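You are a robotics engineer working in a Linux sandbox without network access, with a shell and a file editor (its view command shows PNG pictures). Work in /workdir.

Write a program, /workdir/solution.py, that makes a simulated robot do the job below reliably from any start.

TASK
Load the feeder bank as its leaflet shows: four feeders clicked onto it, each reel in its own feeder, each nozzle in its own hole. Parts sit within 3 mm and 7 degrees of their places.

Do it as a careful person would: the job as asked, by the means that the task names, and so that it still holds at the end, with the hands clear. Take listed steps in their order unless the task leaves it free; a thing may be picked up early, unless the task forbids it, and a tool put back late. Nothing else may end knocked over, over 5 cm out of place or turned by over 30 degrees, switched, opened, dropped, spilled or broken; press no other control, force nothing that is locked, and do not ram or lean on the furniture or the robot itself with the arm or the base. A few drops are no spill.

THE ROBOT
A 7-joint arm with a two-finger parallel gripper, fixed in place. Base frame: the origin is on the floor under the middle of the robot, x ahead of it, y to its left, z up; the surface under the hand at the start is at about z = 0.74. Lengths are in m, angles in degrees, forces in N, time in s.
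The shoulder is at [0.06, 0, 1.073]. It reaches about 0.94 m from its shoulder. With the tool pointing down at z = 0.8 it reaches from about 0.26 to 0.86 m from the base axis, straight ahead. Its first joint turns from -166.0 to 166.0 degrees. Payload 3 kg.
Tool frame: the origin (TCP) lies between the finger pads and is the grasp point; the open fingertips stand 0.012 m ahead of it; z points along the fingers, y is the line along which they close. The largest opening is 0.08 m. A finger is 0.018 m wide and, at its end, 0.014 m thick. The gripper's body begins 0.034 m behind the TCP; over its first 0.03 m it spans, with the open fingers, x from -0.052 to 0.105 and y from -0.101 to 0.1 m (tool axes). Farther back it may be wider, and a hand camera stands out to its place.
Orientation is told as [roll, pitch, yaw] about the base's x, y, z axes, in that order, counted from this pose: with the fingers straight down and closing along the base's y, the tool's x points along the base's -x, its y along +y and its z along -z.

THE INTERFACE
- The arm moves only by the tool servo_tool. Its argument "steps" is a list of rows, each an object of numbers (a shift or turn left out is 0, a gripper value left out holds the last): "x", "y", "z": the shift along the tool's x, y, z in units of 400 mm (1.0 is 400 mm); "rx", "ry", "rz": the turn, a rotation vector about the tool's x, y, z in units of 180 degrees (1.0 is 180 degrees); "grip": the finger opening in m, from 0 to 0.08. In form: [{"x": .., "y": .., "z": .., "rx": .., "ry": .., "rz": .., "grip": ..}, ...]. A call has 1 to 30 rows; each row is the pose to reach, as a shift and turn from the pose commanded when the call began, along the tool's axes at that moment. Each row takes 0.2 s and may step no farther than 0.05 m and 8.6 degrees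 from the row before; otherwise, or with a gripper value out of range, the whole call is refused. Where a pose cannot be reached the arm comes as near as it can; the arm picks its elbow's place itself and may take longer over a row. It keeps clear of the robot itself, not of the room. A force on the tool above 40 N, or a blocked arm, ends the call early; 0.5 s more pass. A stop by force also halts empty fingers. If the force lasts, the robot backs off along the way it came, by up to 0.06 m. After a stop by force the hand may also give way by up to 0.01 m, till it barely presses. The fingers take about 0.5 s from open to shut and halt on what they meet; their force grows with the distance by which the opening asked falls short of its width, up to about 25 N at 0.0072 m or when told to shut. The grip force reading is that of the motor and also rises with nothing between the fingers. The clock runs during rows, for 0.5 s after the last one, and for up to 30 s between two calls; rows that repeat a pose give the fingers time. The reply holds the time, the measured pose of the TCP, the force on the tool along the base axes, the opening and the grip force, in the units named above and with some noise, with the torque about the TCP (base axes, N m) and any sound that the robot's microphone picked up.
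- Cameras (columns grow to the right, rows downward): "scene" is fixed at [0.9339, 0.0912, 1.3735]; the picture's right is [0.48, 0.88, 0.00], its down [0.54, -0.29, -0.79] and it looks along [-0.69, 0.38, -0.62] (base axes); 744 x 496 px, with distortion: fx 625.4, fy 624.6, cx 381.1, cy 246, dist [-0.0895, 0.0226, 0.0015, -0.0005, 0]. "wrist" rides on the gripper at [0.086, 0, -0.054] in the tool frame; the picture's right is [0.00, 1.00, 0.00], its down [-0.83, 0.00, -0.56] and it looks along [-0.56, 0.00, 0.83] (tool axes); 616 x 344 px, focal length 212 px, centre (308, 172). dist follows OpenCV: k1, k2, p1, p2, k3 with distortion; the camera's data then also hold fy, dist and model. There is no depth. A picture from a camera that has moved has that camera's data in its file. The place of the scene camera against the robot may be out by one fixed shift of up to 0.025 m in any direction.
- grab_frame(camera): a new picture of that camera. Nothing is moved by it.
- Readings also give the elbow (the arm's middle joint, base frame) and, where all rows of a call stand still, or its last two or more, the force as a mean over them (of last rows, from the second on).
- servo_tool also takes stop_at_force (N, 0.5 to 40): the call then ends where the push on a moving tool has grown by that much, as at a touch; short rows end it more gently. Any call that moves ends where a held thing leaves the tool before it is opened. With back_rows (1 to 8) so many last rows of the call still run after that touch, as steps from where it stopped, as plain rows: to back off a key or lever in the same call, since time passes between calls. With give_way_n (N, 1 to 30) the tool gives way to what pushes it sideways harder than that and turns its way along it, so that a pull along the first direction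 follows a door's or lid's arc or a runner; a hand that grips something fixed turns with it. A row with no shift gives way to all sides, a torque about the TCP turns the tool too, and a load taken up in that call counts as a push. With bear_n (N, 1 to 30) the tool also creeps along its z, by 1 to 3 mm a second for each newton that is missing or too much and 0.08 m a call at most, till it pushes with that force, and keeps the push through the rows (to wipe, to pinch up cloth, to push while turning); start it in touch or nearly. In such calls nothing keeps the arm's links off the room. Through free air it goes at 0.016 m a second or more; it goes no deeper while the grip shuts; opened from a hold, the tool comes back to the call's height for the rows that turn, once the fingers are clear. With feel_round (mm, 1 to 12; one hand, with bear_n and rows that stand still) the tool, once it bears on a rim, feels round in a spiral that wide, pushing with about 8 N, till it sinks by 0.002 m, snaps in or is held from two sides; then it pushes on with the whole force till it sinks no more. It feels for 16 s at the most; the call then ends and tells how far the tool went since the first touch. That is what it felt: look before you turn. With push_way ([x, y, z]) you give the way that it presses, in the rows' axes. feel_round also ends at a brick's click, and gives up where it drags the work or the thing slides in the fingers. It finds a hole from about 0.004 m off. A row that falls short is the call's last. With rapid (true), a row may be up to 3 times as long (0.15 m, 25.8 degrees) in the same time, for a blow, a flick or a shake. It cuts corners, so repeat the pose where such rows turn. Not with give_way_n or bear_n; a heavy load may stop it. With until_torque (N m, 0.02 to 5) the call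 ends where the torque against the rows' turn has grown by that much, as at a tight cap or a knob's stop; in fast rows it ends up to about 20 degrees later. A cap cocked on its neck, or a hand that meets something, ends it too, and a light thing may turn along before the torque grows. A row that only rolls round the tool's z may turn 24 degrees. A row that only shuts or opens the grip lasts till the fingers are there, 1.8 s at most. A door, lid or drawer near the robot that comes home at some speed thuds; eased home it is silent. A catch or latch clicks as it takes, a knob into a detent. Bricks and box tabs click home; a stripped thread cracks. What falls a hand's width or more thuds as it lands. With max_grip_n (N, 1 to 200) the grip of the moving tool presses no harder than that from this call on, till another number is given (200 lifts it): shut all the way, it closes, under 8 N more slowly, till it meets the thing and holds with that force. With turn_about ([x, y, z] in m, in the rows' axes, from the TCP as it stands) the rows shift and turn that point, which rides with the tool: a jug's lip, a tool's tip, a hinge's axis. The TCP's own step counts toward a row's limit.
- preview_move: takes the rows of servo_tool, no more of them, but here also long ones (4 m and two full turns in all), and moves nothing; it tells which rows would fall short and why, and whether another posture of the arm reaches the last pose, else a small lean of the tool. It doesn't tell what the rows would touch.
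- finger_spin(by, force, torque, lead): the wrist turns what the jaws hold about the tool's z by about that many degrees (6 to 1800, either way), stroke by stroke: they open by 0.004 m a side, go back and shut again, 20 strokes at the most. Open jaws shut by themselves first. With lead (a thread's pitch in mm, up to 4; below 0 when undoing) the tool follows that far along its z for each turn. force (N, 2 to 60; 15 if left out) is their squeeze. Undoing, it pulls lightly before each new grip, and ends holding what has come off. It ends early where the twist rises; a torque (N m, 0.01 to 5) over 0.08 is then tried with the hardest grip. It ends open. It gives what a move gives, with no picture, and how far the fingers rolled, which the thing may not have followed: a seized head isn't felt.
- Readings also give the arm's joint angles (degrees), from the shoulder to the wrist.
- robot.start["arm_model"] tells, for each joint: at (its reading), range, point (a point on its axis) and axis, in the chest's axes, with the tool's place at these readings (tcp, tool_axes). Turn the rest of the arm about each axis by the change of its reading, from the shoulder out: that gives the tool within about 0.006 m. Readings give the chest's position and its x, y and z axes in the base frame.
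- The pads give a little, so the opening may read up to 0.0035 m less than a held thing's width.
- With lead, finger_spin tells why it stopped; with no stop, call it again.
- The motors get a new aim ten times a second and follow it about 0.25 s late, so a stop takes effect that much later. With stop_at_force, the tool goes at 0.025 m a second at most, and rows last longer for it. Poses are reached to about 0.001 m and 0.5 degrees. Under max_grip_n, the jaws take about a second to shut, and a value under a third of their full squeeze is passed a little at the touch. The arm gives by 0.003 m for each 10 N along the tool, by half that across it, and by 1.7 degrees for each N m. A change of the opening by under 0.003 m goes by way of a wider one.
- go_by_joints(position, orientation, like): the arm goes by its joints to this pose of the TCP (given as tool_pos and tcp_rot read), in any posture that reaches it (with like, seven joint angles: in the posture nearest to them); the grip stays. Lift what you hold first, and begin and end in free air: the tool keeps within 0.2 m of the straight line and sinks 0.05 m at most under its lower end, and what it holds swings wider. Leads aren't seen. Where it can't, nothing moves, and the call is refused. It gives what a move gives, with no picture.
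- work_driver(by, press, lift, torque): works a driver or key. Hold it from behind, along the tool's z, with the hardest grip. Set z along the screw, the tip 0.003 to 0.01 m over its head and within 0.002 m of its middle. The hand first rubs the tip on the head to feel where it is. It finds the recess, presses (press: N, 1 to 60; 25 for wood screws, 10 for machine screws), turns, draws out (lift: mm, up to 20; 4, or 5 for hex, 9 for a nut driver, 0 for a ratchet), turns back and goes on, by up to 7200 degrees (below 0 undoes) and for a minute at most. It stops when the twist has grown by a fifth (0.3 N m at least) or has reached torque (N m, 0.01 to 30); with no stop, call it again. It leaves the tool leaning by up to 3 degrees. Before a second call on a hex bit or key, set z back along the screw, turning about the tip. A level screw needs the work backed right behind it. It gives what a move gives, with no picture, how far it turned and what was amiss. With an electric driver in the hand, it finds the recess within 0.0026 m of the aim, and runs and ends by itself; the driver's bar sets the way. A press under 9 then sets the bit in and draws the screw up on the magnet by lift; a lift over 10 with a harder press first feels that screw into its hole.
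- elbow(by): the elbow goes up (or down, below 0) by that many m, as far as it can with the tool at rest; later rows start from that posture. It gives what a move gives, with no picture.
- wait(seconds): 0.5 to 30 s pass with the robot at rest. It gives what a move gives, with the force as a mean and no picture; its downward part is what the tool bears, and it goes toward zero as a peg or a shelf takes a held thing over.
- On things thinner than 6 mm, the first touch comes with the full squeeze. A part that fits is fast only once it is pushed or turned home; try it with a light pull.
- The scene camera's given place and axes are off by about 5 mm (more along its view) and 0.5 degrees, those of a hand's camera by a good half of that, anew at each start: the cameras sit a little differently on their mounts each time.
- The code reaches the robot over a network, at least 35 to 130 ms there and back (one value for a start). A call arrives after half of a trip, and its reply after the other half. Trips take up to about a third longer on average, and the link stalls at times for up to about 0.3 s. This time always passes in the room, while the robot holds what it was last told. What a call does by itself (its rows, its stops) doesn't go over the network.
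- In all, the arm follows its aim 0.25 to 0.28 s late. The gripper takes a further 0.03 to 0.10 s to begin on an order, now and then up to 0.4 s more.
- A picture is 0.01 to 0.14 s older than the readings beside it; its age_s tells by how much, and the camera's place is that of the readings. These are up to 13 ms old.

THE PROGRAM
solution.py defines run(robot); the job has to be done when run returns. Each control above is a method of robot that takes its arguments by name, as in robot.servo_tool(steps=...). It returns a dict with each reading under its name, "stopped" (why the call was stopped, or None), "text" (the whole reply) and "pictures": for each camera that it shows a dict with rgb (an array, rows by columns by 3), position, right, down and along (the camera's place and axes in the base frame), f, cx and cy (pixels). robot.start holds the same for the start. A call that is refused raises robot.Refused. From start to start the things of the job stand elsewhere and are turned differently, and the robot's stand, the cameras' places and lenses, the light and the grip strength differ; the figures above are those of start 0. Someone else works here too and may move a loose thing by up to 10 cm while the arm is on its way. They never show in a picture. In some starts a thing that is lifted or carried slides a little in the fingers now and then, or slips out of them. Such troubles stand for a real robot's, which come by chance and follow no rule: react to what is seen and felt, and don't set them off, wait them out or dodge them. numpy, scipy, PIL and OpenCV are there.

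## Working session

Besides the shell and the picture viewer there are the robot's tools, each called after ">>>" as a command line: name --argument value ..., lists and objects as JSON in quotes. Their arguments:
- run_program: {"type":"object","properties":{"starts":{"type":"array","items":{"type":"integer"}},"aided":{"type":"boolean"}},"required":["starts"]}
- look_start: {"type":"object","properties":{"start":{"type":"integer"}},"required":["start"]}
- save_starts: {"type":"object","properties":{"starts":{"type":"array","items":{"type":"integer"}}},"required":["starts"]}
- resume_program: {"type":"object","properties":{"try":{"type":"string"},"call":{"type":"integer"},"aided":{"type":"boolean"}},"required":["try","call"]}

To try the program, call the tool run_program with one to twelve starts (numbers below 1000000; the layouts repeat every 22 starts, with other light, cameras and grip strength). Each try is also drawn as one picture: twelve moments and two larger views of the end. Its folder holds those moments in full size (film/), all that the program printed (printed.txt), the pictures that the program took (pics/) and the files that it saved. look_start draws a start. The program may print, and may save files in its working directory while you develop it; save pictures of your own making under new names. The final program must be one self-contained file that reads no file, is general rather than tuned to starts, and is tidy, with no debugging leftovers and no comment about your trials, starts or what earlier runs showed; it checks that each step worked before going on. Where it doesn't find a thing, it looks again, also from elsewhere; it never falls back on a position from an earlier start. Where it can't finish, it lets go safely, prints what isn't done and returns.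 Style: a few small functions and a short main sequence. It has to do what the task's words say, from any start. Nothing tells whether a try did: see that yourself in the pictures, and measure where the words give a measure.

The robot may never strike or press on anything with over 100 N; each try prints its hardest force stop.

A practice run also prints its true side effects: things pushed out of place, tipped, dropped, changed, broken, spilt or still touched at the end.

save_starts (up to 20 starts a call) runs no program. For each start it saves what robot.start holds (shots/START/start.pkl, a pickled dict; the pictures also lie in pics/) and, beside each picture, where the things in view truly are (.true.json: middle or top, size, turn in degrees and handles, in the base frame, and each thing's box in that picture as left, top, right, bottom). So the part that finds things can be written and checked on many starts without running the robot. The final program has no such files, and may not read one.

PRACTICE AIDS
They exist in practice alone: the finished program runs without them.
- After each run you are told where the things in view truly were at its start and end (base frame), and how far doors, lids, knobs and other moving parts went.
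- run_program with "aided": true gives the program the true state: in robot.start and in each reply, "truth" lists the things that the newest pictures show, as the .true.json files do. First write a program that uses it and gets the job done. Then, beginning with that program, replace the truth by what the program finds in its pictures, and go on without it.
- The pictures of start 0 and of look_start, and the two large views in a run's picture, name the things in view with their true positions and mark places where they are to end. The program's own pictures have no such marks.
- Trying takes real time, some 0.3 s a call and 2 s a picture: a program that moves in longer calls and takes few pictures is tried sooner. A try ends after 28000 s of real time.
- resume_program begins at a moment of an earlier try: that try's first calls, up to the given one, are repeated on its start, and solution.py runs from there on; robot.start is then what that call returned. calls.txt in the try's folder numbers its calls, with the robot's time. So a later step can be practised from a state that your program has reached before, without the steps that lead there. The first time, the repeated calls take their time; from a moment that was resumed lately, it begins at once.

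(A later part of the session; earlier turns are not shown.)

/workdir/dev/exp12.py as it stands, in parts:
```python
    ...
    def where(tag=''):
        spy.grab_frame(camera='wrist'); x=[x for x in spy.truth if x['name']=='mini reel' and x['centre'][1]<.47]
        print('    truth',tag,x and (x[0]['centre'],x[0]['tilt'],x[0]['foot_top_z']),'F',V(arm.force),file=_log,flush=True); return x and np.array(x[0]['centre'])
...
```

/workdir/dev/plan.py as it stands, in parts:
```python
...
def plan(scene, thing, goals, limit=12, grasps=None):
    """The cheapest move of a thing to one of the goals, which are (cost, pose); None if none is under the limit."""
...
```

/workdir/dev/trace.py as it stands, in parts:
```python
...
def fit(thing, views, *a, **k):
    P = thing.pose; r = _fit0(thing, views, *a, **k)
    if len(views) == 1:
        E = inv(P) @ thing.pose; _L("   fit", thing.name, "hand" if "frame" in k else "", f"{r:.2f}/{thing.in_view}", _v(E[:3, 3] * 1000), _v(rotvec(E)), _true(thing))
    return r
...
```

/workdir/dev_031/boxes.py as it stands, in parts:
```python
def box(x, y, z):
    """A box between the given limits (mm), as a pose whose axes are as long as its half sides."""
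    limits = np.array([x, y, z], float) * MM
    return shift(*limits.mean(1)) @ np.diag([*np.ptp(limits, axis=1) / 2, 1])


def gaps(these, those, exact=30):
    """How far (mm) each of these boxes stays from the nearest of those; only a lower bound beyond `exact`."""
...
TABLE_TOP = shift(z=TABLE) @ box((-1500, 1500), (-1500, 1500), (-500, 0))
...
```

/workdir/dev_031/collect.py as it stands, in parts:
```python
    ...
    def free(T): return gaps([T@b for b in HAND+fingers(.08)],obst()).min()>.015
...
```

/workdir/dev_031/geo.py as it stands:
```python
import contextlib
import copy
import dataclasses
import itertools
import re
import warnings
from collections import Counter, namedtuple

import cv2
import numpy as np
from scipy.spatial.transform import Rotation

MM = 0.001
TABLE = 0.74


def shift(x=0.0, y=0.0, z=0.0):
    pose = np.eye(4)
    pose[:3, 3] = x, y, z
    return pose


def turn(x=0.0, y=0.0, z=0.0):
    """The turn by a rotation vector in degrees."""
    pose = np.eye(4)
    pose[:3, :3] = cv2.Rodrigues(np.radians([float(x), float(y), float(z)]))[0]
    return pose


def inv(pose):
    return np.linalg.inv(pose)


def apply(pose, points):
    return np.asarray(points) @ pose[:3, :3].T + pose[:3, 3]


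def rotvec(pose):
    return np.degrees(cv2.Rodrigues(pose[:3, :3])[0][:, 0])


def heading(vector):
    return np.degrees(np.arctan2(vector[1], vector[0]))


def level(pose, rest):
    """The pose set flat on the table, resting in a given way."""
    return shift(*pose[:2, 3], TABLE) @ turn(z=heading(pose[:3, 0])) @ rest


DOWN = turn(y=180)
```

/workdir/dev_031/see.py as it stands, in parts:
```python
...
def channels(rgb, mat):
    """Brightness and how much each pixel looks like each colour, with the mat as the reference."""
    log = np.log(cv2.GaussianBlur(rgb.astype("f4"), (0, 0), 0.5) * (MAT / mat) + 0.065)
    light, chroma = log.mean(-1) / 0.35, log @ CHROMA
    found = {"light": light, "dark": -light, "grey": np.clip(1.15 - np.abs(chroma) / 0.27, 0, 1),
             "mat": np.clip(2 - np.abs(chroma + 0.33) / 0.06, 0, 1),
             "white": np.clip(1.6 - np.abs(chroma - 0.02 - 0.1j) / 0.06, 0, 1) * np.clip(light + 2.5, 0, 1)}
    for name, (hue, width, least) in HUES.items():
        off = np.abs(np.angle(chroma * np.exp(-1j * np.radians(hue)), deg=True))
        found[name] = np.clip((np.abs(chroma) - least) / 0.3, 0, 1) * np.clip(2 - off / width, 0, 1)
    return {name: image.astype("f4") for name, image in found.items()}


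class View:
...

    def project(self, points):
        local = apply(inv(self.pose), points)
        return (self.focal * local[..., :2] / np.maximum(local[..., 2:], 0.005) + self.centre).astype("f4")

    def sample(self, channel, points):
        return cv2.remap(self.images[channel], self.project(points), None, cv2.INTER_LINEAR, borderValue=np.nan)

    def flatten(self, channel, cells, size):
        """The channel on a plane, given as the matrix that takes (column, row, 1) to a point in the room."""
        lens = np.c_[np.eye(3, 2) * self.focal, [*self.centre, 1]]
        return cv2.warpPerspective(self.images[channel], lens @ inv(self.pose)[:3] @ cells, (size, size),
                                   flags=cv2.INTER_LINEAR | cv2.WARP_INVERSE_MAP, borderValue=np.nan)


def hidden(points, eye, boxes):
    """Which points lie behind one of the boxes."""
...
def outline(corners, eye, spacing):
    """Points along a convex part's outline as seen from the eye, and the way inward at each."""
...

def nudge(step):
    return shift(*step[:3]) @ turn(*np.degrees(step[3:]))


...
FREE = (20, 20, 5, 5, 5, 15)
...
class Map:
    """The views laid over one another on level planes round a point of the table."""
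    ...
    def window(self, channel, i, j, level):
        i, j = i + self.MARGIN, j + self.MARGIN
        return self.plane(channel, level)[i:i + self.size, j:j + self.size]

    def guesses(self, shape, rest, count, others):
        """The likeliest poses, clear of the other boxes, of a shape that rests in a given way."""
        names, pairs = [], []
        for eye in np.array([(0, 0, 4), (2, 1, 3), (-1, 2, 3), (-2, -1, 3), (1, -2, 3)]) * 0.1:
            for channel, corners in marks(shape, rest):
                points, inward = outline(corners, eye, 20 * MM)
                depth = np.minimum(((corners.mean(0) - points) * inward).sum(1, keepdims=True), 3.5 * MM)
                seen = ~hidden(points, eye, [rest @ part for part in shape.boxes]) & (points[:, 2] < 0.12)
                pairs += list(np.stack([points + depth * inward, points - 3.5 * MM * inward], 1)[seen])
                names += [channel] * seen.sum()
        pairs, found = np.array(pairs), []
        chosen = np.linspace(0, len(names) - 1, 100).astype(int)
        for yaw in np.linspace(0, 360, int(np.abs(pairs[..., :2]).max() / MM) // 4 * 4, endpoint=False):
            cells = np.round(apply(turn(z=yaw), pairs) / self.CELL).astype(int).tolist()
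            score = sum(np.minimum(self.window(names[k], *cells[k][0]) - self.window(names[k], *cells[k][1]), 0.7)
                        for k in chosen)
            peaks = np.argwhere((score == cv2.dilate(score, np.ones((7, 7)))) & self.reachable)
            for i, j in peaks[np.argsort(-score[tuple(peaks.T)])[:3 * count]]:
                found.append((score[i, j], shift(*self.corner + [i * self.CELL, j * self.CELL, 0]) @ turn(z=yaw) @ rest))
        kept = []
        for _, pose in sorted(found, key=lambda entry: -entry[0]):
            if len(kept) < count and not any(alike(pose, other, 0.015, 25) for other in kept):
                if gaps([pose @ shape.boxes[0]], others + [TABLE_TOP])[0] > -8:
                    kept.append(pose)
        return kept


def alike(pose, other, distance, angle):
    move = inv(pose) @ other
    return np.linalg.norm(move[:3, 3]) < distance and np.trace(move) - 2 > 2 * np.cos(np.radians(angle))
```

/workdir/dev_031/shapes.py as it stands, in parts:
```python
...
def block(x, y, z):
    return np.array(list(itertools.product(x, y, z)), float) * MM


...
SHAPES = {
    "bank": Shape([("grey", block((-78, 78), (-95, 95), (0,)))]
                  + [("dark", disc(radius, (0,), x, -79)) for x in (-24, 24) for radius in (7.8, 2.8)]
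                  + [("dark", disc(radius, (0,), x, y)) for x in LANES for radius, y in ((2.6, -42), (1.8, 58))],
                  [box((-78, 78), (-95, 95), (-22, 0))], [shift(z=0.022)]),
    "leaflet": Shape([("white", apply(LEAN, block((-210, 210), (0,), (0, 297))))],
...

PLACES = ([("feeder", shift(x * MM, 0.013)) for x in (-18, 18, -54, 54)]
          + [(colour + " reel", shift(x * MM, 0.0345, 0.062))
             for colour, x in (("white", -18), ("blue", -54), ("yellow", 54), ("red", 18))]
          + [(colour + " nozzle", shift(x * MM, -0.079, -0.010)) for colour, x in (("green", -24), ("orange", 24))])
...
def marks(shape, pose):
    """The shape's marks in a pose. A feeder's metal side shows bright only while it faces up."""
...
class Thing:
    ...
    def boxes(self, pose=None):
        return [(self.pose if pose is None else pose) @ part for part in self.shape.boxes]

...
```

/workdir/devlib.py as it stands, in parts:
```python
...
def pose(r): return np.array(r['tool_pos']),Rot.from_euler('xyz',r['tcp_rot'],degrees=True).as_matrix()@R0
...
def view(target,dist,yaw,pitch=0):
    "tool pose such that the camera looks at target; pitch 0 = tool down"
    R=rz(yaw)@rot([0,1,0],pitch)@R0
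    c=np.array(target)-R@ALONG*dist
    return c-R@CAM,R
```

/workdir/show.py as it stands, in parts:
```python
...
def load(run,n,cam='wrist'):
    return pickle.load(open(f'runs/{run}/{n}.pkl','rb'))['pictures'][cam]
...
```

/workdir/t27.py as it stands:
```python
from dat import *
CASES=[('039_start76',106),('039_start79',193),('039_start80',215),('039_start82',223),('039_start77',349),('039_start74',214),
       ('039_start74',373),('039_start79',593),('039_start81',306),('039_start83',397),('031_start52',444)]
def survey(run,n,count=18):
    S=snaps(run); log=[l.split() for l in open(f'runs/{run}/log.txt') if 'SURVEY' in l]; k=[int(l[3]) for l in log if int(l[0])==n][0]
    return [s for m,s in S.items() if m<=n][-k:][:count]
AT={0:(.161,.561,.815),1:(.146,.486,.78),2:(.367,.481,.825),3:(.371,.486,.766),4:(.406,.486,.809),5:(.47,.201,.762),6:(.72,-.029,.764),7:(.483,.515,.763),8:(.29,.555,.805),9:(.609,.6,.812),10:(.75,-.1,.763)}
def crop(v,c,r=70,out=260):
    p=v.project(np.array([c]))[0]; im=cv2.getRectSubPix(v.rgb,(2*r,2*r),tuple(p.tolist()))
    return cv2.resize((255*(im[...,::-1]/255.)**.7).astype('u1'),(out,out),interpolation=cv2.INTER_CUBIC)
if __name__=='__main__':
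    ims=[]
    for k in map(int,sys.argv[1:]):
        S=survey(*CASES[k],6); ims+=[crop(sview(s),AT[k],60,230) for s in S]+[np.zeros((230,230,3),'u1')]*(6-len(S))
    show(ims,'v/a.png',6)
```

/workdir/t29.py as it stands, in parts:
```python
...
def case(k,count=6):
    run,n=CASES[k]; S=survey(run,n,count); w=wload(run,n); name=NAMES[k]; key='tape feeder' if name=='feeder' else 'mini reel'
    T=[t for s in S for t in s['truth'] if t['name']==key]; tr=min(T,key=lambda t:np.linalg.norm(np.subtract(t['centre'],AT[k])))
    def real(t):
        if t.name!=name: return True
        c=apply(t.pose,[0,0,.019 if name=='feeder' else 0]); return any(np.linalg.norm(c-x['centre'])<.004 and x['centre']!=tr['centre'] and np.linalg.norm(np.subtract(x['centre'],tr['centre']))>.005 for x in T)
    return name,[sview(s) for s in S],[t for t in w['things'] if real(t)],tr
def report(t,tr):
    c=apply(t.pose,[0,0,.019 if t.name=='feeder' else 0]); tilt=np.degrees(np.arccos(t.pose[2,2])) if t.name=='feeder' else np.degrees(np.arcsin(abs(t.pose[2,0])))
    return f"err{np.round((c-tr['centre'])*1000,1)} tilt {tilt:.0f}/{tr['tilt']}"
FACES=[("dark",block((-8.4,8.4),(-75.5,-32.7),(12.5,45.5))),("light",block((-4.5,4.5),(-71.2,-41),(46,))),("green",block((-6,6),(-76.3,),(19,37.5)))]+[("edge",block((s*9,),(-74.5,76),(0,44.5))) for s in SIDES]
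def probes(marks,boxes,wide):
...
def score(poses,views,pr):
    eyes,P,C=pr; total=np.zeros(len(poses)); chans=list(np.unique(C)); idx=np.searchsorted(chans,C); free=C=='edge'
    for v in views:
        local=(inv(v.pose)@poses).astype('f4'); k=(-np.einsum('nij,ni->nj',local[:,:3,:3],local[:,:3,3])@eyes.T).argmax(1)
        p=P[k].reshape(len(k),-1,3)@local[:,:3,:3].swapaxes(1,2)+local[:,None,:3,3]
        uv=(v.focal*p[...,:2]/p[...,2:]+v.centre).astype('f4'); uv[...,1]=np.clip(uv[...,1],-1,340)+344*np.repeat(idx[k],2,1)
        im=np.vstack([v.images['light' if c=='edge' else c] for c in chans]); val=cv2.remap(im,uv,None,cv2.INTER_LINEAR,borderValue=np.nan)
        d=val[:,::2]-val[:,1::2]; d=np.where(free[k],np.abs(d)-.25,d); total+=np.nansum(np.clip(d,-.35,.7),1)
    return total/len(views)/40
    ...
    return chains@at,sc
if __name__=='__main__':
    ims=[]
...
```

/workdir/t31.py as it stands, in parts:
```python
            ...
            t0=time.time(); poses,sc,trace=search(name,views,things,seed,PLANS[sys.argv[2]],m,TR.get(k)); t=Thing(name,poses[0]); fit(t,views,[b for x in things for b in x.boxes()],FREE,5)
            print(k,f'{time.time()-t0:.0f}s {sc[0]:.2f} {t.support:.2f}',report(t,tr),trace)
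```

```bash
cd /workdir; cat > t32.py <<'E'
from t29 import *
from scipy import ndimage
TR=pickle.load(open('v/TR.pkl','rb'))
CELL=5*MM; N=52; Z=16; M=20
def volumes(views,centre,chans):
    org=np.array([centre[0]-(N/2+M)*CELL,centre[1]-(N/2+M)*CELL,TABLE+.009-M*CELL]); out={}
    for c in chans:
        V=[]
        for l in range(Z+2*M):
            cells=np.c_[[0,CELL/2,0,0],[CELL/2,0,0,0],[*(org+[0,0,l*CELL]),1]]; L=np.array([v.flatten(c,cells,2*(N+2*M)) for v in views])
            V.append(cv2.GaussianBlur(np.nansum(L,0)/np.maximum(np.isfinite(L).sum(0,'f4'),1),(0,0),.8)[::2,::2])
        out[c]=np.ascontiguousarray(np.transpose(V,(0,1,2)),'f4')
    return org+M*CELL,out
def pairs_for(mk,shape,rest,wide,count):
    names,pairs=[],[]
    for eye in np.array([(0,0,4),(2,1,3),(-1,2,3),(-2,-1,3),(1,-2,3)])*.1:
        for ch,c in mk:
            c=apply(rest,c); p,inw=outline(c,eye,(16 if ch in('edge','grey') else 8)*MM); d=np.minimum(((c.mean(0)-p)*inw).sum(1,keepdims=True),wide)
            seen=~hidden(p,eye,[rest@b for b in shape.boxes])&(d[:,0]>1.2*MM)
            pairs+=list(np.stack([p+d*inw,p-wide*inw],1)[seen]); names+=[ch]*seen.sum()
    k=np.linspace(0,len(names)-1,count).astype(int); return np.array(pairs)[k],np.array(names)[k]
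def run(k,nv):
    name,views,things,tr=case(k,nv); shape=SHAPES[name]; mid=shift(z=-.022)
    org,V=volumes(views,np.add(tr['centre'][:2],(.03,-.02)),['light','dark','green']); found=[]
    bulk=[b for t in things for b in t.boxes()]
    G=np.stack(np.meshgrid(*[np.arange(n) for n in (Z,N,N)],indexing='ij'),-1)[...,[1,2,0]]*CELL+org
    for pitch in range(-36,37,8):
        for roll in range(0,360,20):
            rest=turn(x=pitch)@turn(y=roll)@mid; P,C=pairs_for(FACES,shape,rest,.005,40)
            for yaw in range(0,360,7):
                cells=(np.round(apply(turn(z=yaw),P)/CELL).astype(int)+M).tolist(); s=0
                for (a,b),c in zip(cells,C):
                    v=V['light' if c=='edge' else c]; d=v[a[2]:a[2]+Z,a[0]:a[0]+N,a[1]:a[1]+N]-v[b[2]:b[2]+Z,b[0]:b[0]+N,b[1]:b[1]+N]
                    s=s+np.minimum(np.abs(d) if c=='edge' else d,.7)
                for i in np.argpartition(-s.ravel(),3)[:3]:
                    found.append((s.ravel()[i]/40,shift(*G.reshape(-1,3)[i])@turn(z=yaw)@rest))
    found.sort(key=lambda e:-e[0]); T=np.array([e[1] for e in found[:8000]]); ok=gaps(T@shape.boxes[0],[t.boxes()[0] for t in things]+[TABLE_TOP])>-9; T=T[ok]
    rank=lambda T:[i for i,P in enumerate(T) if alike(P,TR[k],.014,25)][:4]
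    s2=score(T[:4000],views,probes(FACES,shape.boxes,.006)); print(k,len(T),rank(T),rank(T[np.argsort(-s2)]),round(s2.max(),2),f'{time.process_time():.0f}',flush=True)
for k in map(int,sys.argv[2:]): run(k,int(sys.argv[1]))
E
export OMP_NUM_THREADS=1; (python3 t32.py 6 0 1 2 > v/o1.txt &  python3 t32.py 6 3 4 5 > v/o2.txt; wait); cat v/o1.txt v/o2.txt
```

```text
0 2533 [1353, 1581, 2452, 2463] [61, 143, 317, 330] 0.39 57
1 2480 [22, 543, 651, 672] [1, 2, 5, 23] 0.35 109
2 216 [] [] 0.43 167
3 108 [70] [12] 0.44 56
4 299 [16, 18, 73, 184] [0, 14, 16, 58] 0.43 109
5 6590 [3, 7, 29, 30] [3, 8, 11, 17] 0.35 167
```

```bash
cd /workdir; cat > t33.py <<'E'
from t29 import *
from scipy import ndimage
TR=pickle.load(open('v/TR.pkl','rb'))
def anchors(m,things,channel,size,count,clear):
    lev=np.arange(1,40); s=size/m.CELL
    vol=np.array([cv2.GaussianBlur(p,(0,0),s/2)-cv2.GaussianBlur(p,(0,0),s*1.2) for p in (m.window(channel,0,0,l) for l in lev)])
    pk=np.argwhere((vol==ndimage.maximum_filter(vol,(3,3,3)))&m.reachable); pk=pk[np.argsort(-vol[tuple(pk.T)])[:5*count]]
    pts=m.corner+np.c_[pk[:,1:],lev[pk[:,0]]]*m.CELL
    ok=gaps([shift(*p)@box((-1,1),(-1,1),(-1,1)) for p in pts],[b for t in things for b in t.boxes()]+[TABLE_TOP])>clear
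    return pts[ok][:count]
for k in range(6):
  for nv in (6,18):
    name,views,things,tr=case(k,nv)
    for v in views: v.images['black']=np.clip(v.images['dark']-2,0,2)*v.images['grey']
    m=Map(views,np.add(tr['centre'][:2],(.04,-.03)),.2); out=[]
    for ch,size,at in (('dark',.014,(0,-.054,.029)),('black',.014,(0,-.054,.029)),('black',.02,(0,-.054,.029)),('green',.008,(0,-.076,.028)),('light',.006,(0,-.056,.046))):
        A=anchors(m,things,ch,size,300,4); d=np.linalg.norm(A-apply(TR[k],at),axis=1); i=np.nonzero(d<.012)[0][:1]; out.append(f"{ch}{i}{(d[i]*1000).round()}")
    print(k,nv,*out, np.round([v.sample('dark',apply(TR[k],[[(0,-.054,.029)]]))[0,0] for v in views[:6]],1))
E
python3 t33.py
```

```text
0 6 dark[][] black[][] black[][] green[0][2.] light[19][10.] [ nan  2.8 -0.1  2.9  3.7  3.1]
0 18 dark[][] black[][] black[][] green[0][2.] light[1][10.] [ nan  2.8 -0.1  2.9  3.7  3.1]
1 6 dark[3][9.] black[40][9.] black[29][10.] green[][] light[][] [nan 2.6 2.4 1.5 nan nan]
1 18 dark[1][8.] black[8][9.] black[][] green[][] light[][] [nan 2.6 2.4 1.5 nan nan]
2 6 dark[][] black[][] black[3][10.] green[0][3.] light[0][8.] [ 3.1 -1.4  4.1  4.1  1.   3.9]
2 18 dark[][] black[0][10.] black[0][10.] green[0][2.] light[0][8.] [ 3.1 -1.4  4.1  4.1  1.   3.9]
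3 6 dark[][] black[][] black[][] green[0][1.] light[0][9.] [-0.7  2.1  3.3  1.2  0.9  4.6]
3 18 dark[][] black[][] black[][] green[0][4.] light[0][9.] [-0.7  2.1  3.3  1.2  0.9  4.6]
4 6 dark[][] black[][] black[][] green[][] light[][] [ 4.8  2.2 -0.3  3.5  3.2  1.1]
4 18 dark[][] black[][] black[][] green[][] light[][] [ 4.8  2.2 -0.3  3.5  3.2  1.1]
5 6 dark[][] black[][] black[][] green[4][7.] light[][] [nan 2.1 1.5 1.8 2.3 nan]
5 18 dark[][] black[][] black[][] green[0][3.] light[][] [nan 2.1 1.5 1.8 2.3 nan]
```

```bash
cd /workdir; python3 - <<'E'
s=open('t33.py').read()
a=s.index("    for ch,size,at in"); 
s=s[:a]+'''    for ch,size in (('dark',.014),('dark',.022),('black',.014),('black',.022)):
        A=anchors(m,things,ch,size,300,4); d=np.min([np.linalg.norm(A-apply(TR[k],(x,-.054,.029)),axis=1) for x in(-.0085,.0085)],0); i=np.nonzero(d<.012)[0][:2]; out.append(f"{ch}{i}{(d[i]*1000).round()}")
    print(k,nv,*out)
'''
open('t34.py','w').write(s)
E
python3 t34.py
```

```text
0 6 dark[33][11.] dark[][] black[19][9.] black[6][11.]
0 18 dark[][] dark[7][8.] black[][] black[][]
1 6 dark[3 4][ 1. 11.] dark[5][9.] black[40][1.] black[][]
1 18 dark[1][4.] dark[0][9.] black[8][1.] black[][]
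2 6 dark[][] dark[][] black[][] black[][]
2 18 dark[][] dark[][] black[][] black[][]
3 6 dark[][] dark[][] black[][] black[][]
3 18 dark[][] dark[][] black[][] black[][]
4 6 dark[][] dark[][] black[][] black[][]
4 18 dark[][] dark[][] black[][] black[][]
5 6 dark[38][10.] dark[15 16][10. 10.] black[][] black[26][12.]
5 18 dark[5][10.] dark[7 9][12.  8.] black[154][9.] black[20][9.]
```

```bash
cd /workdir; cat > t35.py <<'E'
from t29 import *
from scipy import ndimage
TR=pickle.load(open('v/TR.pkl','rb'))
def anchors(m,things,channel,count):
    vol=np.array([m.window(channel,0,0,l) for l in range(1,40)]); vol=ndimage.gaussian_filter(vol,1)
    pk=np.argwhere((vol==ndimage.maximum_filter(vol,5))&m.reachable); pk=pk[np.argsort(-vol[tuple(pk.T)])[:200]]
    pts=m.corner+(pk[:,[1,2,0]]+[0,0,1])*m.CELL
    ok=gaps([shift(*p)@box((-1,1),(-1,1),(-1,1)) for p in pts],[b for t in things for b in t.boxes()]+[TABLE_TOP])>2
    return pts[ok][:count]
PR={}
def poses(R,p):
    T=np.tile(np.eye(4),(len(R),1,1)); T[:,:3,:3]=R.as_matrix(); T[:,:3,3]=p; return T
def search(name,views,things,seed,plan,m,centre,truth=None,na=60000,nr=300000):
    shape=SHAPES[name]; rng=np.random.default_rng(seed); solid=[t.boxes()[0] for t in things]+[TABLE_TOP]
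    ch,at,mk=('green',shift(0,.076,-.028),FACES) if name=='feeder' else (name.split()[0],np.eye(4),shape.marks)
    mid=shift(*shape.boxes[0][:3,3]); A=anchors(m,things,ch,3)
    T=poses(Rotation.random(nr,rng),np.c_[centre+rng.normal(0,.06,(nr,2)),TABLE+rng.uniform(.005,.09,nr)])
    if na: T=np.r_[T,poses(Rotation.random(na,rng),A[rng.integers(len(A),size=na)]+rng.normal(0,.002,(na,3)))@at@mid]
    T=T[np.abs(T[:,2,1])<.7]
    def rate(T,wide):
        if (name,wide) not in PR: PR[name,wide]=probes(mk,shape.boxes,wide*MM)
        P=T@inv(mid); s=np.full(len(T),-1.); ok=np.nonzero(gaps(P@shape.boxes[0],solid,0)>-wide-1)[0]
        if len(ok): s[ok]=score(P[ok],views,PR[name,wide])
        return s
    s=np.concatenate([rate(T[k:k+5000],plan[0][-1]) for k in range(0,len(T),5000)]); chains=T[np.argsort(-s)]; tr=[(s>-1).sum()]
    for keep,tries,lo,hi,wide in plan:
        if truth is not None: tr.append([i for i,c in enumerate(chains[:3000]) if alike(c,truth@mid,.015,25)][:2])
        chains=chains[:keep]; n=len(chains)*tries; sc=np.exp(rng.uniform(np.log(lo),np.log(hi),(n,1))); sc[::tries]=0
        T=np.repeat(chains,tries,0)@poses(Rotation.from_rotvec(sc*rng.normal(size=(n,3))*((1,3,1) if name=='feeder' else 1.5),degrees=True),sc*MM*rng.normal(size=(n,3)))
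        s=np.concatenate([rate(T[k:k+5000],wide) for k in range(0,n,5000)]).reshape(-1,tries)
        best=T.reshape(-1,tries,4,4)[range(len(chains)),s.argmax(1)]; s=s.max(1); order=np.argsort(-s); chains=best[order]; s=s[order]
    return chains@inv(mid),s,tr
PLANS={'a':[(1000,30,3,8,9),(500,40,2,8,8),(250,60,2,8,7),(120,80,1.5,8,6),(60,100,1,6,5),(30,150,1,4,4),(15,200,.5,3,3)],
 'b':[(1000,30,3,8,12),(500,40,2,8,10),(250,60,2,8,8),(120,80,1.5,8,6),(60,100,1,6,5),(30,150,1,4,4),(15,200,.5,3,3)]}
if __name__=='__main__':
    for k in map(int,sys.argv[4:]):
        name,views,things,tr=case(k,int(sys.argv[1])); c=np.add(tr['centre'][:2],(.04,-.03)); m=Map(views,c,.2)
        for seed in range(2):
            t0=time.time(); P,sc,trace=search(name,views,things,seed,PLANS[sys.argv[2]],m,c,TR.get(k),int(sys.argv[3])); t=Thing(name,P[0]); fit(t,views,[b for x in things for b in x.boxes()],FREE,5)
            print(k,f'{time.time()-t0:.0f}s {sc[0]:.2f} {t.support:.2f}',report(t,tr),*trace,flush=True)
E
export OMP_NUM_THREADS=1; (python3 t35.py 6 a 60000 0 1 2 3 4 5 9 > v/o1.txt &  python3 t35.py 6 b 0 0 1 2 3 4 5 9 > v/o2.txt; wait); cat v/o1.txt v/o2.txt
```

```text
0 20s 0.33 0.17 err[  6.8 -28.1 -19.2] tilt 132/16 86946 [371, 424] [314, 580] [416] [] [] [] []
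0 14s 0.35 0.16 err[ 51.2 -30.8   0.9] tilt 140/16 86561 [310, 808] [235, 966] [301] [] [] [] []
1 16s 0.29 0.23 err[25.9 18.1 13. ] tilt 106/73 113447 [] [] [] [] [46] [2] [0]
1 17s 0.28 0.23 err[19.1 11.4  9.3] tilt 106/73 113213 [143, 1533] [521] [] [] [] [] []
2 13s 0.43 0.32 err[-0.5  0.6  5.1] tilt 177/2 94320 [35, 44] [10, 17] [19, 27] [14, 28] [8, 18] [10, 26] [1, 11]
2 15s 0.45 0.31 err[-0.8  0.4  5.3] tilt 177/2 94719 [0, 57] [2, 52] [0, 6] [0, 1] [2, 4] [9, 12] [0, 3]
3 11s 0.51 0.52 err[ 0.3 -0.7 -2.1] tilt 13/15 79195 [0, 4] [17, 18] [2, 9] [0, 6] [0, 1] [1, 7] [0, 10]
3 12s 0.50 0.51 err[ 0.2 -0.3  0.5] tilt 12/15 79318 [0, 7] [1, 2] [3, 8] [1, 10] [0, 2] [12, 13] [1, 8]
4 13s 0.48 0.38 err[-0.4  0.7  0.2] tilt 144/144 85525 [137, 959] [0, 19] [0, 2] [0, 1] [0, 2] [0, 1] [0, 1]
4 14s 0.44 0.38 err[-0.4  0.6  0.2] tilt 144/144 85864 [1] [21, 121] [0, 1] [1, 2] [1, 2] [0, 1] [0, 2]
5 19s 0.33 0.34 err[ 115.  -161.2   41.6] tilt 116/90 142024 [1908] [] [] [] [] [] []
5 18s 0.31 0.30 err[ 6.2 -0.8 -0.9] tilt 88/90 141670 [1990] [] [] [174] [] [] []
9 16s 0.26 0.76 err[-0.8 -0.  -0.2] tilt 17/17 231306
9 23s 0.26 0.77 err[-0.9  0.  -0.2] tilt 17/17 230724
0 18s 0.35 0.21 err[  1.6  -4.5 -25.4] tilt 178/16 73619 [] [] [] [] [] [] []
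0 13s 0.38 0.18 err[ 51.3 -39.9  -6.8] tilt 151/16 73196 [] [] [] [] [] [] []
1 14s 0.32 0.15 err[112.4 -10.   34.3] tilt 136/73 86567 [71, 2698] [360] [294] [] [] [] []
1 13s 0.32 0.12 err[77.6  6.6 38.7] tilt 144/73 86042 [561, 747] [599] [] [] [] [] []
2 13s 0.39 0.20 err[-3.2 10.3 -1.1] tilt 155/2 73846 [] [] [] [] [] [] []
2 11s 0.46 0.36 err[-0.4  1.2  5.4] tilt 178/2 74114 [] [] [] [] [] [] []
3 11s 0.50 0.34 err[2.8 1.5 5.8] tilt 157/15 62934 [] [] [] [] [] [] []
3 10s 0.48 0.51 err[ 0.2 -0.1  0.6] tilt 13/15 62952 [36] [277] [26] [23] [8] [4] [0]
4 12s 0.46 0.38 err[-0.4  0.7  0.2] tilt 144/144 59196 [1203, 1759] [0, 1] [0, 1] [0, 1] [0, 1] [0, 1] [0, 1]
4 10s 0.47 0.38 err[-0.4  0.7  0.2] tilt 144/144 59371 [18] [1, 27] [0, 1] [0, 1] [0, 1] [0, 1] [0, 1]
5 14s 0.38 0.23 err[ 124.9 -163.4   55.3] tilt 135/90 124220 [1216, 2150] [] [] [] [] [] []
5 14s 0.32 0.10 err[ 126.5 -126.6   44.5] tilt 160/90 123815 [576, 1471] [605] [] [] [] [] []
9 16s 0.25 0.76 err[-0.7  0.1 -0.4] tilt 18/17 193933
9 14s 0.24 0.76 err[-0.9  0.  -0.4] tilt 17/17 193298
```

```bash
cd /workdir; cat > t36.py <<'E'
from t29 import *
from scipy import ndimage
TR=pickle.load(open('v/TR.pkl','rb'))
def anchors(m,things,channel,size,count):
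    s=size/m.CELL; vol=np.array([m.window(channel,0,0,l) for l in range(40)]); vol=ndimage.gaussian_filter(vol,(0,s/2,s/2))-ndimage.gaussian_filter(vol,(0,s*1.2,s*1.2))
    pk=np.argwhere((vol==ndimage.maximum_filter(vol,3))&m.reachable); pk=pk[np.argsort(-vol[tuple(pk.T)])[:200]]
    pts=m.corner+pk[:,[1,2,0]]*m.CELL
    ok=gaps([shift(*p)@box((-1,1),(-1,1),(-1,1)) for p in pts],[b for t in things for b in t.boxes()]+[TABLE_TOP])>3
    return pts[ok][:count]
def probes(marks,boxes,wide,count=48):
    eyes=Rotation.random(200,0).apply([0,0,.35]); P=[];C=[]
    for eye in eyes:
        pairs,names=[],[]
        for channel,corners in marks:
            points,inward=outline(corners,eye,(7 if channel!='edge' else 16)*MM)
            room=((corners.mean(0)-points)*inward).sum(1,keepdims=True); depth=np.minimum(room,wide)
            seen=~hidden(points+depth*inward*.5,eye,boxes)&(depth[:,0]>1.5*MM)
            pairs+=list(np.stack([points+depth*inward,points-wide*inward,points+np.minimum(room,3*wide)*inward],1)[seen]); names+=[channel]*seen.sum()
        if len(names)<2: pairs,names=[np.zeros((3,3))],[marks[0][0]]
        ch=np.linspace(0,len(names)-1,count).astype(int); P.append(np.array(pairs)[ch]); C.append(np.array(names)[ch])
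    return eyes,np.array(P,'f4'),np.array(C)
def score(poses,views,pr,lam=LAM if 'LAM' in globals() else 1):
    eyes,P,C=pr; total=np.zeros(len(poses)); chans=list(np.unique(C)); idx=np.searchsorted(chans,C); free=C=='edge'
    for v in views:
        local=(inv(v.pose)@poses).astype('f4'); k=(-np.einsum('nij,ni->nj',local[:,:3,:3],local[:,:3,3])@eyes.T).argmax(1)
        p=P[k].reshape(len(k),-1,3)@local[:,:3,:3].swapaxes(1,2)+local[:,None,:3,3]
        uv=(v.focal*p[...,:2]/p[...,2:]+v.centre).astype('f4'); uv[...,1]=np.clip(uv[...,1],-1,340)+344*np.repeat(idx[k],3,1)
        im=np.vstack([v.images['light' if c=='edge' else c] for c in chans]); val=cv2.remap(im,uv,None,cv2.INTER_LINEAR,borderValue=np.nan)
        d=val[:,::3]-val[:,1::3]; d=np.where(free[k],np.abs(d),d); total+=np.nansum(np.clip(d,-.7,.7)-OPT['lam']*free[k]*np.minimum(np.abs(val[:,::3]-val[:,2::3]),.7),1)
    return total/len(views)/C.shape[1]
OPT={'lam':1}
PR={}
def poses(R,p):
    T=np.tile(np.eye(4),(len(R),1,1)); T[:,:3,:3]=R.as_matrix(); T[:,:3,3]=p; return T
def search(name,views,things,seed,m,truth=None):
    shape=SHAPES[name]; rng=np.random.default_rng(seed); solid=[t.boxes()[0] for t in things]+[TABLE_TOP]; out=[]
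    def rate(P,wide):
        if (name,wide) not in PR: PR[name,wide]=probes(FACES,shape.boxes,wide*MM)
        s=np.full(len(P),-1.); ok=np.nonzero(gaps(P@shape.boxes[0],solid,0)>-wide-2)[0]
        if len(ok): s[ok]=score(P[ok],views,PR[name,wide])
        return s
    for ch,size,at,cnt in (('green',.008,(0,-.076,.028),2),('dark',.014,(0,-.054,.029),6)):
      for a in anchors(m,things,ch,size,cnt):
        A=shift(*-np.array(at)); n=16000
        T=poses(Rotation.random(n,rng),a+rng.normal(0,size/4,(n,3))); T=T[np.abs(T[:,2,1])<.75]; s=rate(T@A,5); chains=T[np.argsort(-s)]
        for keep,tries,lo,hi,wide in [(100,40,3,8,5),(40,60,2,8,4),(15,100,1,6,4),(6,150,1,4,3)]:
            chains=chains[:keep]; n=len(chains)*tries; sc=np.exp(rng.uniform(np.log(lo),np.log(hi),(n,1))); sc[::tries]=0
            T=np.repeat(chains,tries,0)@poses(Rotation.from_rotvec(sc*rng.normal(size=(n,3))*(1,2,1),degrees=True),sc*MM/2*rng.normal(size=(n,3)))
            s=rate(T@A,wide).reshape(-1,tries)
            best=T.reshape(-1,tries,4,4)[range(len(chains)),s.argmax(1)]; s=s.max(1); order=np.argsort(-s); chains=best[order]; s=s[order]
        out+=[(x,c@A,ch) for x,c in zip(s[:3],chains)]
    return sorted(out,key=lambda e:-e[0])
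if __name__=='__main__':
    OPT['lam']=float(sys.argv[2])
    for k in map(int,sys.argv[3:]):
        name,views,things,tr=case(k,int(sys.argv[1])); c=np.add(tr['centre'][:2],(.04,-.03)); m=Map(views,c,.2)
        t0=time.time(); out=search(name,views,things,0,m); res=[]
        for x,P,ch in out[:12]:
            t=Thing(name,P); fit(t,views,[b for x in things for b in x.boxes()],FREE,5); res.append(f"{'*' if alike(t.pose,TR[k],.006,8) else ''}{ch[0]}{x:.2f}/{t.support:.2f}")
        print(k,f'{time.time()-t0:.0f}s true {score(TR[k][None],views,PR[name,3])[0]:.2f}',*res,flush=True)
E
export OMP_NUM_THREADS=1; (python3 t36.py 6 1 0 1 2 3 4 5 > v/o1.txt &  python3 t36.py 6 0.5 0 1 2 3 4 5 > v/o2.txt; wait); cat v/o1.txt v/o2.txt
```

```text
0 33s true 0.29 *g0.32/0.47 *g0.32/0.47 *g0.31/0.47 d0.21/0.18 d0.20/0.16 d0.19/0.15 d0.19/0.13 d0.18/0.13 d0.17/0.17 d0.17/0.16 g0.17/0.08 d0.17/0.14
1 39s true 0.25 *d0.26/0.43 d0.21/0.29 d0.20/0.27 d0.20/0.29 d0.19/0.15 g0.19/0.10 d0.18/0.14 g0.18/0.08 g0.18/0.09 g0.18/0.09 g0.17/0.09 d0.17/0.14
2 30s true 0.33 *g0.35/0.55 *g0.30/0.55 *g0.29/0.54 d0.23/0.22 d0.23/0.21 d0.22/0.22 d0.22/0.24 d0.21/0.22 d0.20/0.14 d0.19/0.16 d0.19/0.11 g0.19/0.20
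3 37s true 0.32 *g0.39/0.52 *g0.37/0.52 *g0.37/0.52 d0.26/0.20 d0.25/0.25 d0.24/0.24 d0.23/0.17 d0.23/0.27 d0.22/0.20 d0.21/0.17 d0.20/0.17 d0.20/0.17
4 34s true 0.32 g0.31/0.51 g0.31/0.51 g0.29/0.45 g0.29/0.51 g0.28/0.34 d0.24/0.16 g0.23/0.31 d0.23/0.19 d0.21/0.19 d0.21/0.15 d0.20/0.19 d0.20/0.17
5 28s true 0.24 g0.20/0.16 g0.19/0.13 g0.19/0.13 g0.19/0.19 d0.19/0.16 d0.18/0.18 g0.18/0.11 d0.18/0.17 d0.18/0.16 g0.17/0.17 d0.17/0.16 d0.16/0.12
0 32s true 0.37 *g0.39/0.47 *g0.38/0.47 *g0.38/0.47 g0.25/0.15 g0.24/0.13 g0.24/0.17 d0.24/0.17 d0.23/0.14 d0.23/0.17 d0.23/0.20 d0.22/0.13 d0.21/0.17
1 35s true 0.31 *d0.30/0.43 *d0.28/0.43 *d0.28/0.43 *d0.27/0.42 *d0.26/0.43 d0.26/0.29 d0.25/0.21 g0.25/0.17 d0.25/0.21 g0.24/0.09 d0.24/0.20 g0.24/0.09
2 29s true 0.41 *g0.39/0.55 *g0.37/0.55 g0.36/0.30 d0.31/0.22 d0.31/0.17 d0.31/0.18 g0.26/0.16 g0.25/0.11 d0.25/0.22 g0.25/0.09 d0.24/0.13 d0.24/0.21
3 34s true 0.41 *g0.47/0.52 *g0.47/0.52 *g0.46/0.52 d0.39/0.34 d0.38/0.40 d0.38/0.38 d0.35/0.18 d0.33/0.21 d0.32/0.20 g0.24/0.13 g0.24/0.15 d0.23/0.16
4 32s true 0.44 g0.42/0.51 g0.41/0.51 g0.40/0.36 g0.39/0.51 g0.39/0.34 g0.38/0.33 d0.33/0.14 d0.32/0.18 d0.31/0.18 d0.30/0.17 d0.30/0.16 d0.30/0.17
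5 36s true 0.30 g0.29/0.16 g0.29/0.16 g0.29/0.16 g0.28/0.17 g0.26/0.18 g0.25/0.18 d0.22/0.17 d0.21/0.20 d0.21/0.16 d0.20/0.17 d0.20/0.19 d0.20/0.22
```

```bash
cd /workdir; python3 - <<'E'
import re
def sub(f,old,new):
    s=open(f).read(); assert s.count(old)==1,(f,old,s.count(old)); open(f,'w').write(s.replace(old,new))
sub('dev/geo.py','from scipy.spatial.transform','from scipy import ndimage\nfrom scipy.spatial.transform')
sub('dev/see.py','''def nudge(step):''','''def taps(parts, boxes, eye, spacing, wide):
    """Along the outlines that the eye sees: the channel, and a point inside, one outside and one deeper inside."""
    names, triples = [], []
    for channel, corners in parts:
        points, inward = outline(corners, eye, spacing * (1 + (channel == "edge")))
        room = ((corners.mean(0) - points) * inward).sum(1, keepdims=True)
        seen = ~hidden(points, eye, boxes) & (points[:, 2] < 0.12)
        triples += list(np.stack([points + np.minimum(room, k * wide) * inward for k in (1, -1, 3)], 1)[seen])
        names += [channel] * seen.sum()
    return np.array(names), np.array(triples)


def nudge(step):''')
s=open('dev/see.py').read()
a=s.index('        names, pairs = [], []\n        for eye in'); b=s.index('        chosen = np.linspace')
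s=s[:a]+'''        eyes = np.array([(0, 0, 4), (2, 1, 3), (-1, 2, 3), (-2, -1, 3), (1, -2, 3)]) * 0.1
        seen = [taps(marks(shape, rest), [rest @ part for part in shape.boxes], eye, 20 * MM, 3.5 * MM) for eye in eyes]
        (names, pairs), found = map(np.concatenate, zip(*seen)), []
'''+s[b:]
s=s.replace('''

def alike(pose''','''
    def blobs(self, channel, size, others):
        """The points, clear of the boxes, where the views agree best on a spot of a given size."""
        volume = np.stack([self.window(channel, 0, 0, level) for level in range(40)], -1)
        blur = np.array([1, 1, 0]) * size / self.CELL
        volume = ndimage.gaussian_filter(volume, blur / 2) - ndimage.gaussian_filter(volume, blur * 1.2)
        peaks = np.argwhere((volume == ndimage.maximum_filter(volume, 3)) & self.reachable[..., None])
        points = self.corner + peaks[np.argsort(-volume[tuple(peaks.T)])[:300]] * self.CELL
        return points[gaps([shift(*point) @ box(*[(-1, 1)] * 3) for point in points], others) > 3]


class Hunt:
    """A search for a part that may have fallen into any pose, by trying very many of them."""

    EYES = Rotation.random(200, 0).apply([0, 0, 0.35])

    def __init__(self, name, views, cores):
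        self.shape, self.cues, self.views, self.cores = SHAPES[name], CUES[name], views, cores
        seen = [taps(self.cues.faces, self.shape.boxes, eye, 7 * MM, self.cues.blobs[0][1] / 4 + 2 * MM) for eye in self.EYES]
        chosen = [np.linspace(0, len(names) - 1, 48).astype(int) for names, _ in seen]
        self.names, self.points = (np.array([entry[k][rows] for entry, rows in zip(seen, chosen)]) for k in (0, 1))
        self.channels = np.unique(self.names)

    def contrast(self, poses, view):
        """How well the faces stand out in a view. The "edge" ones may be lighter or darker, but have to be plain."""
        local = inv(view.pose) @ poses
        side = (inv(local)[:, :3, 3] @ self.EYES.T).argmax(1)
        points = self.points[side].reshape(len(poses), -1, 3) @ local[:, :3, :3].swapaxes(1, 2) + local[:, None, :3, 3]
        pixels, height = view.lens(points), len(view.images["light"])
        layer = np.searchsorted(self.channels, self.names)[side].repeat(3, 1)
        pixels[..., 1] = np.clip(pixels[..., 1], -1, height - 1) + height * layer
        stack = np.vstack([view.images[channel] for channel in self.channels])
        values = cv2.remap(stack, pixels, None, cv2.INTER_LINEAR, borderValue=np.nan)
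        step, ripple = (np.clip(values[:, ::3] - values[:, k::3], -0.7, 0.7) for k in (1, 2))
        return np.nansum(np.where((self.names == "edge")[side], np.abs(step) - np.abs(ripple), step), 1) / 48

    def rate(self, states, place):
        """The poses and scores for rows of: where a place on the part is, and the part's yaw, pitch and roll."""
        poses = np.tile(np.eye(4), (len(states), 1, 1))
        poses[:, :3, :3], poses[:, :3, 3] = Rotation.from_euler("ZXY", states[:, 3:], True).as_matrix(), states[:, :3]
        poses = poses @ shift(*-np.array(place) * MM)
        free = gaps(poses @ self.shape.boxes[0], self.cores, 0) > -6
        scores = np.full(len(poses), -1.0)
        if free.any():
            scores[free] = np.mean([self.contrast(poses[free], view) for view in self.views], 0)
        return poses, scores

    def around(self, point, size, place):
        """The best score and pose with a place on the part near a point."""
        random, span = np.random.default_rng(0), np.ptp(self.cues.angles, axis=1)
        states = np.c_[random.normal(point, size / 4, (12000, 3)), random.uniform(*np.transpose(self.cues.angles), (12000, 3))]
        poses, scores = self.rate(states, place)
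        for keep, tries, scale in ((100, 40, 8), (40, 60, 6), (15, 100, 4), (6, 150, 2)):
            steps = random.normal(size=(keep, tries, 6)) * scale * random.random((keep, tries, 1))
            steps *= np.r_[[size / 20] * 3, np.array([1, 1, 2]) * (span > 0)]
            steps[:, 0] = 0
            states = (states[np.argsort(-scores)[:keep], None] + steps).reshape(-1, 6)
            poses, scores = self.rate(states, place)
            best = scores.reshape(keep, tries).argmax(1) + tries * np.arange(keep)
            states, poses, scores = states[best], poses[best], scores[best]
        return scores.max(), poses[scores.argmax()]


def alike(pose''')
s=s.replace('''    def project(self, points):
        local = apply(inv(self.pose), points)
        return (self.focal * local[..., :2] / np.maximum(local[..., 2:], 0.005) + self.centre).astype("f4")
''','''    def lens(self, local):
        return (self.focal * local[..., :2] / np.maximum(local[..., 2:], 0.005) + self.centre).astype("f4")

    def project(self, points):
        return self.lens(apply(inv(self.pose), points))
''')
s=s.replace('''found = {"light": light, "dark": -light,''','''found = {"light": light, "edge": light, "dark": -light,''')
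open('dev/see.py','w').write(s)
sub('dev/shapes.py','''

PLACES = (''','''
# For a fallen part. blobs: channel, size, place on the part (mm), how many to try; angles: ranges of yaw, pitch and roll
Cues = namedtuple("Cues", "blobs faces angles")
CUES = {
    "feeder": Cues([("green", 0.008, (0, -76, 28), 3), ("dark", 0.014, (0, -54, 29), 6)],
                   [("dark", block((-8.4, 8.4), (-75.5, -32.7), (12.5, 45.5))), SHAPES["feeder"].marks[0],
                    ("green", block((-6, 6), (-76.3,), (19, 37.5)))]
                   + [("edge", corners) for channel, corners in SHAPES["feeder"].marks if channel == "grey"],
                   [(0, 360), (-45, 45), (0, 360)]),
    **{name: Cues([(name.split()[0], 0.03, (0, 0, 0), 4)], shape.marks, [(0, 360), (0, 0), (0, 90)])
       for name, shape in SHAPES.items() if name.endswith("reel")},
    **{name: Cues([(name.split()[0], 0.008, (0, 0, 14), 2)], shape.marks, [(0, 360), (60, 110), (0, 0)])
       for name, shape in SHAPES.items() if name.endswith("nozzle")},
}
PLACES = (''')
E
cat > t37.py <<'E'
from t29 import case,report,CASES
from dat import *
TR=pickle.load(open('v/TR.pkl','rb'))
for k in map(int,sys.argv[2:]):
    name,views,things,tr=case(k,int(sys.argv[1])); bank=[t for t in things if t.name=='bank'][0]; m=Map(views,bank.pose[:2,3],.46); t0=time.time()
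    bulk=[b for t in things for b in t.boxes()]; h=Hunt(name,views,[t.boxes()[0] for t in things]+[TABLE_TOP]); res=[]
    for ch,size,place,count in CUES[name].blobs:
        for p in m.blobs(ch,size,bulk+[TABLE_TOP])[:count]:
            x,P=h.around(p,size,place); t=Thing(name,P); fit(t,views,bulk,FREE,5); ok=np.linalg.norm(apply(t.pose,[0,0,.019*(name=='feeder')])-tr['centre'])<.004 and (k not in TR or alike(t.pose,TR[k],.008,10))
            res.append(f"{'*' if ok else ''}{ch[0]}{x:.2f}/{t.support:.2f}")
    print(k,f'{time.time()-t0:.0f}s',*res,flush=True)
E
export OMP_NUM_THREADS=1; (python3 t37.py 6 0 1 2 6 7 8 > v/o1.txt &  python3 t37.py 6 3 4 5 9 10 > v/o2.txt; wait); cat v/o1.txt v/o2.txt
```

```text
0 47s g0.11/0.23 g0.11/0.21 g0.13/0.16 d0.09/0.19 d0.08/0.15 d0.08/0.26 d0.09/0.11 d0.09/0.09 d0.09/0.11
1 46s g0.11/0.15 g0.13/0.12 g0.11/0.15 d0.09/0.16 d0.09/0.22 d0.13/0.13 d0.12/0.13 d0.12/0.14 d0.11/0.14
2 42s g0.23/0.20 g0.24/0.24 g0.32/0.31 d0.17/0.22 d0.11/0.16 d0.12/0.19 d0.14/0.12 d0.14/0.14 d0.10/0.21
6 24s w0.22/0.28 *w0.65/0.73 w0.09/0.29 w0.09/0.30
7 20s b0.15/0.25 b0.15/0.27 *b0.65/0.64 *b0.65/0.65
8 17s *w0.55/0.67 w0.12/0.36 *w0.55/0.67 *w0.55/0.66
3 47s g0.10/0.24 g0.10/0.25 g0.10/0.35 d0.07/0.13 d0.08/0.09 d0.10/0.23 d0.10/0.31 d0.11/0.29 d0.11/0.29
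4 41s g0.10/0.34 g0.09/0.26 g0.11/0.38 d0.07/0.13 d0.08/0.13 d0.07/0.12 d0.07/0.08 d0.07/0.07 d0.07/0.19
5 46s g0.10/0.12 g0.10/0.12 g0.11/0.11 d0.09/0.10 d0.10/0.11 d0.10/0.12 d0.08/0.10 d0.10/0.16 d0.09/0.09
9 26s b0.25/0.30 b0.19/0.33 b0.20/0.32 b0.24/0.31
10 20s r0.07/0.42 r0.07/0.25 *r0.60/0.61 r0.05/0.00
```

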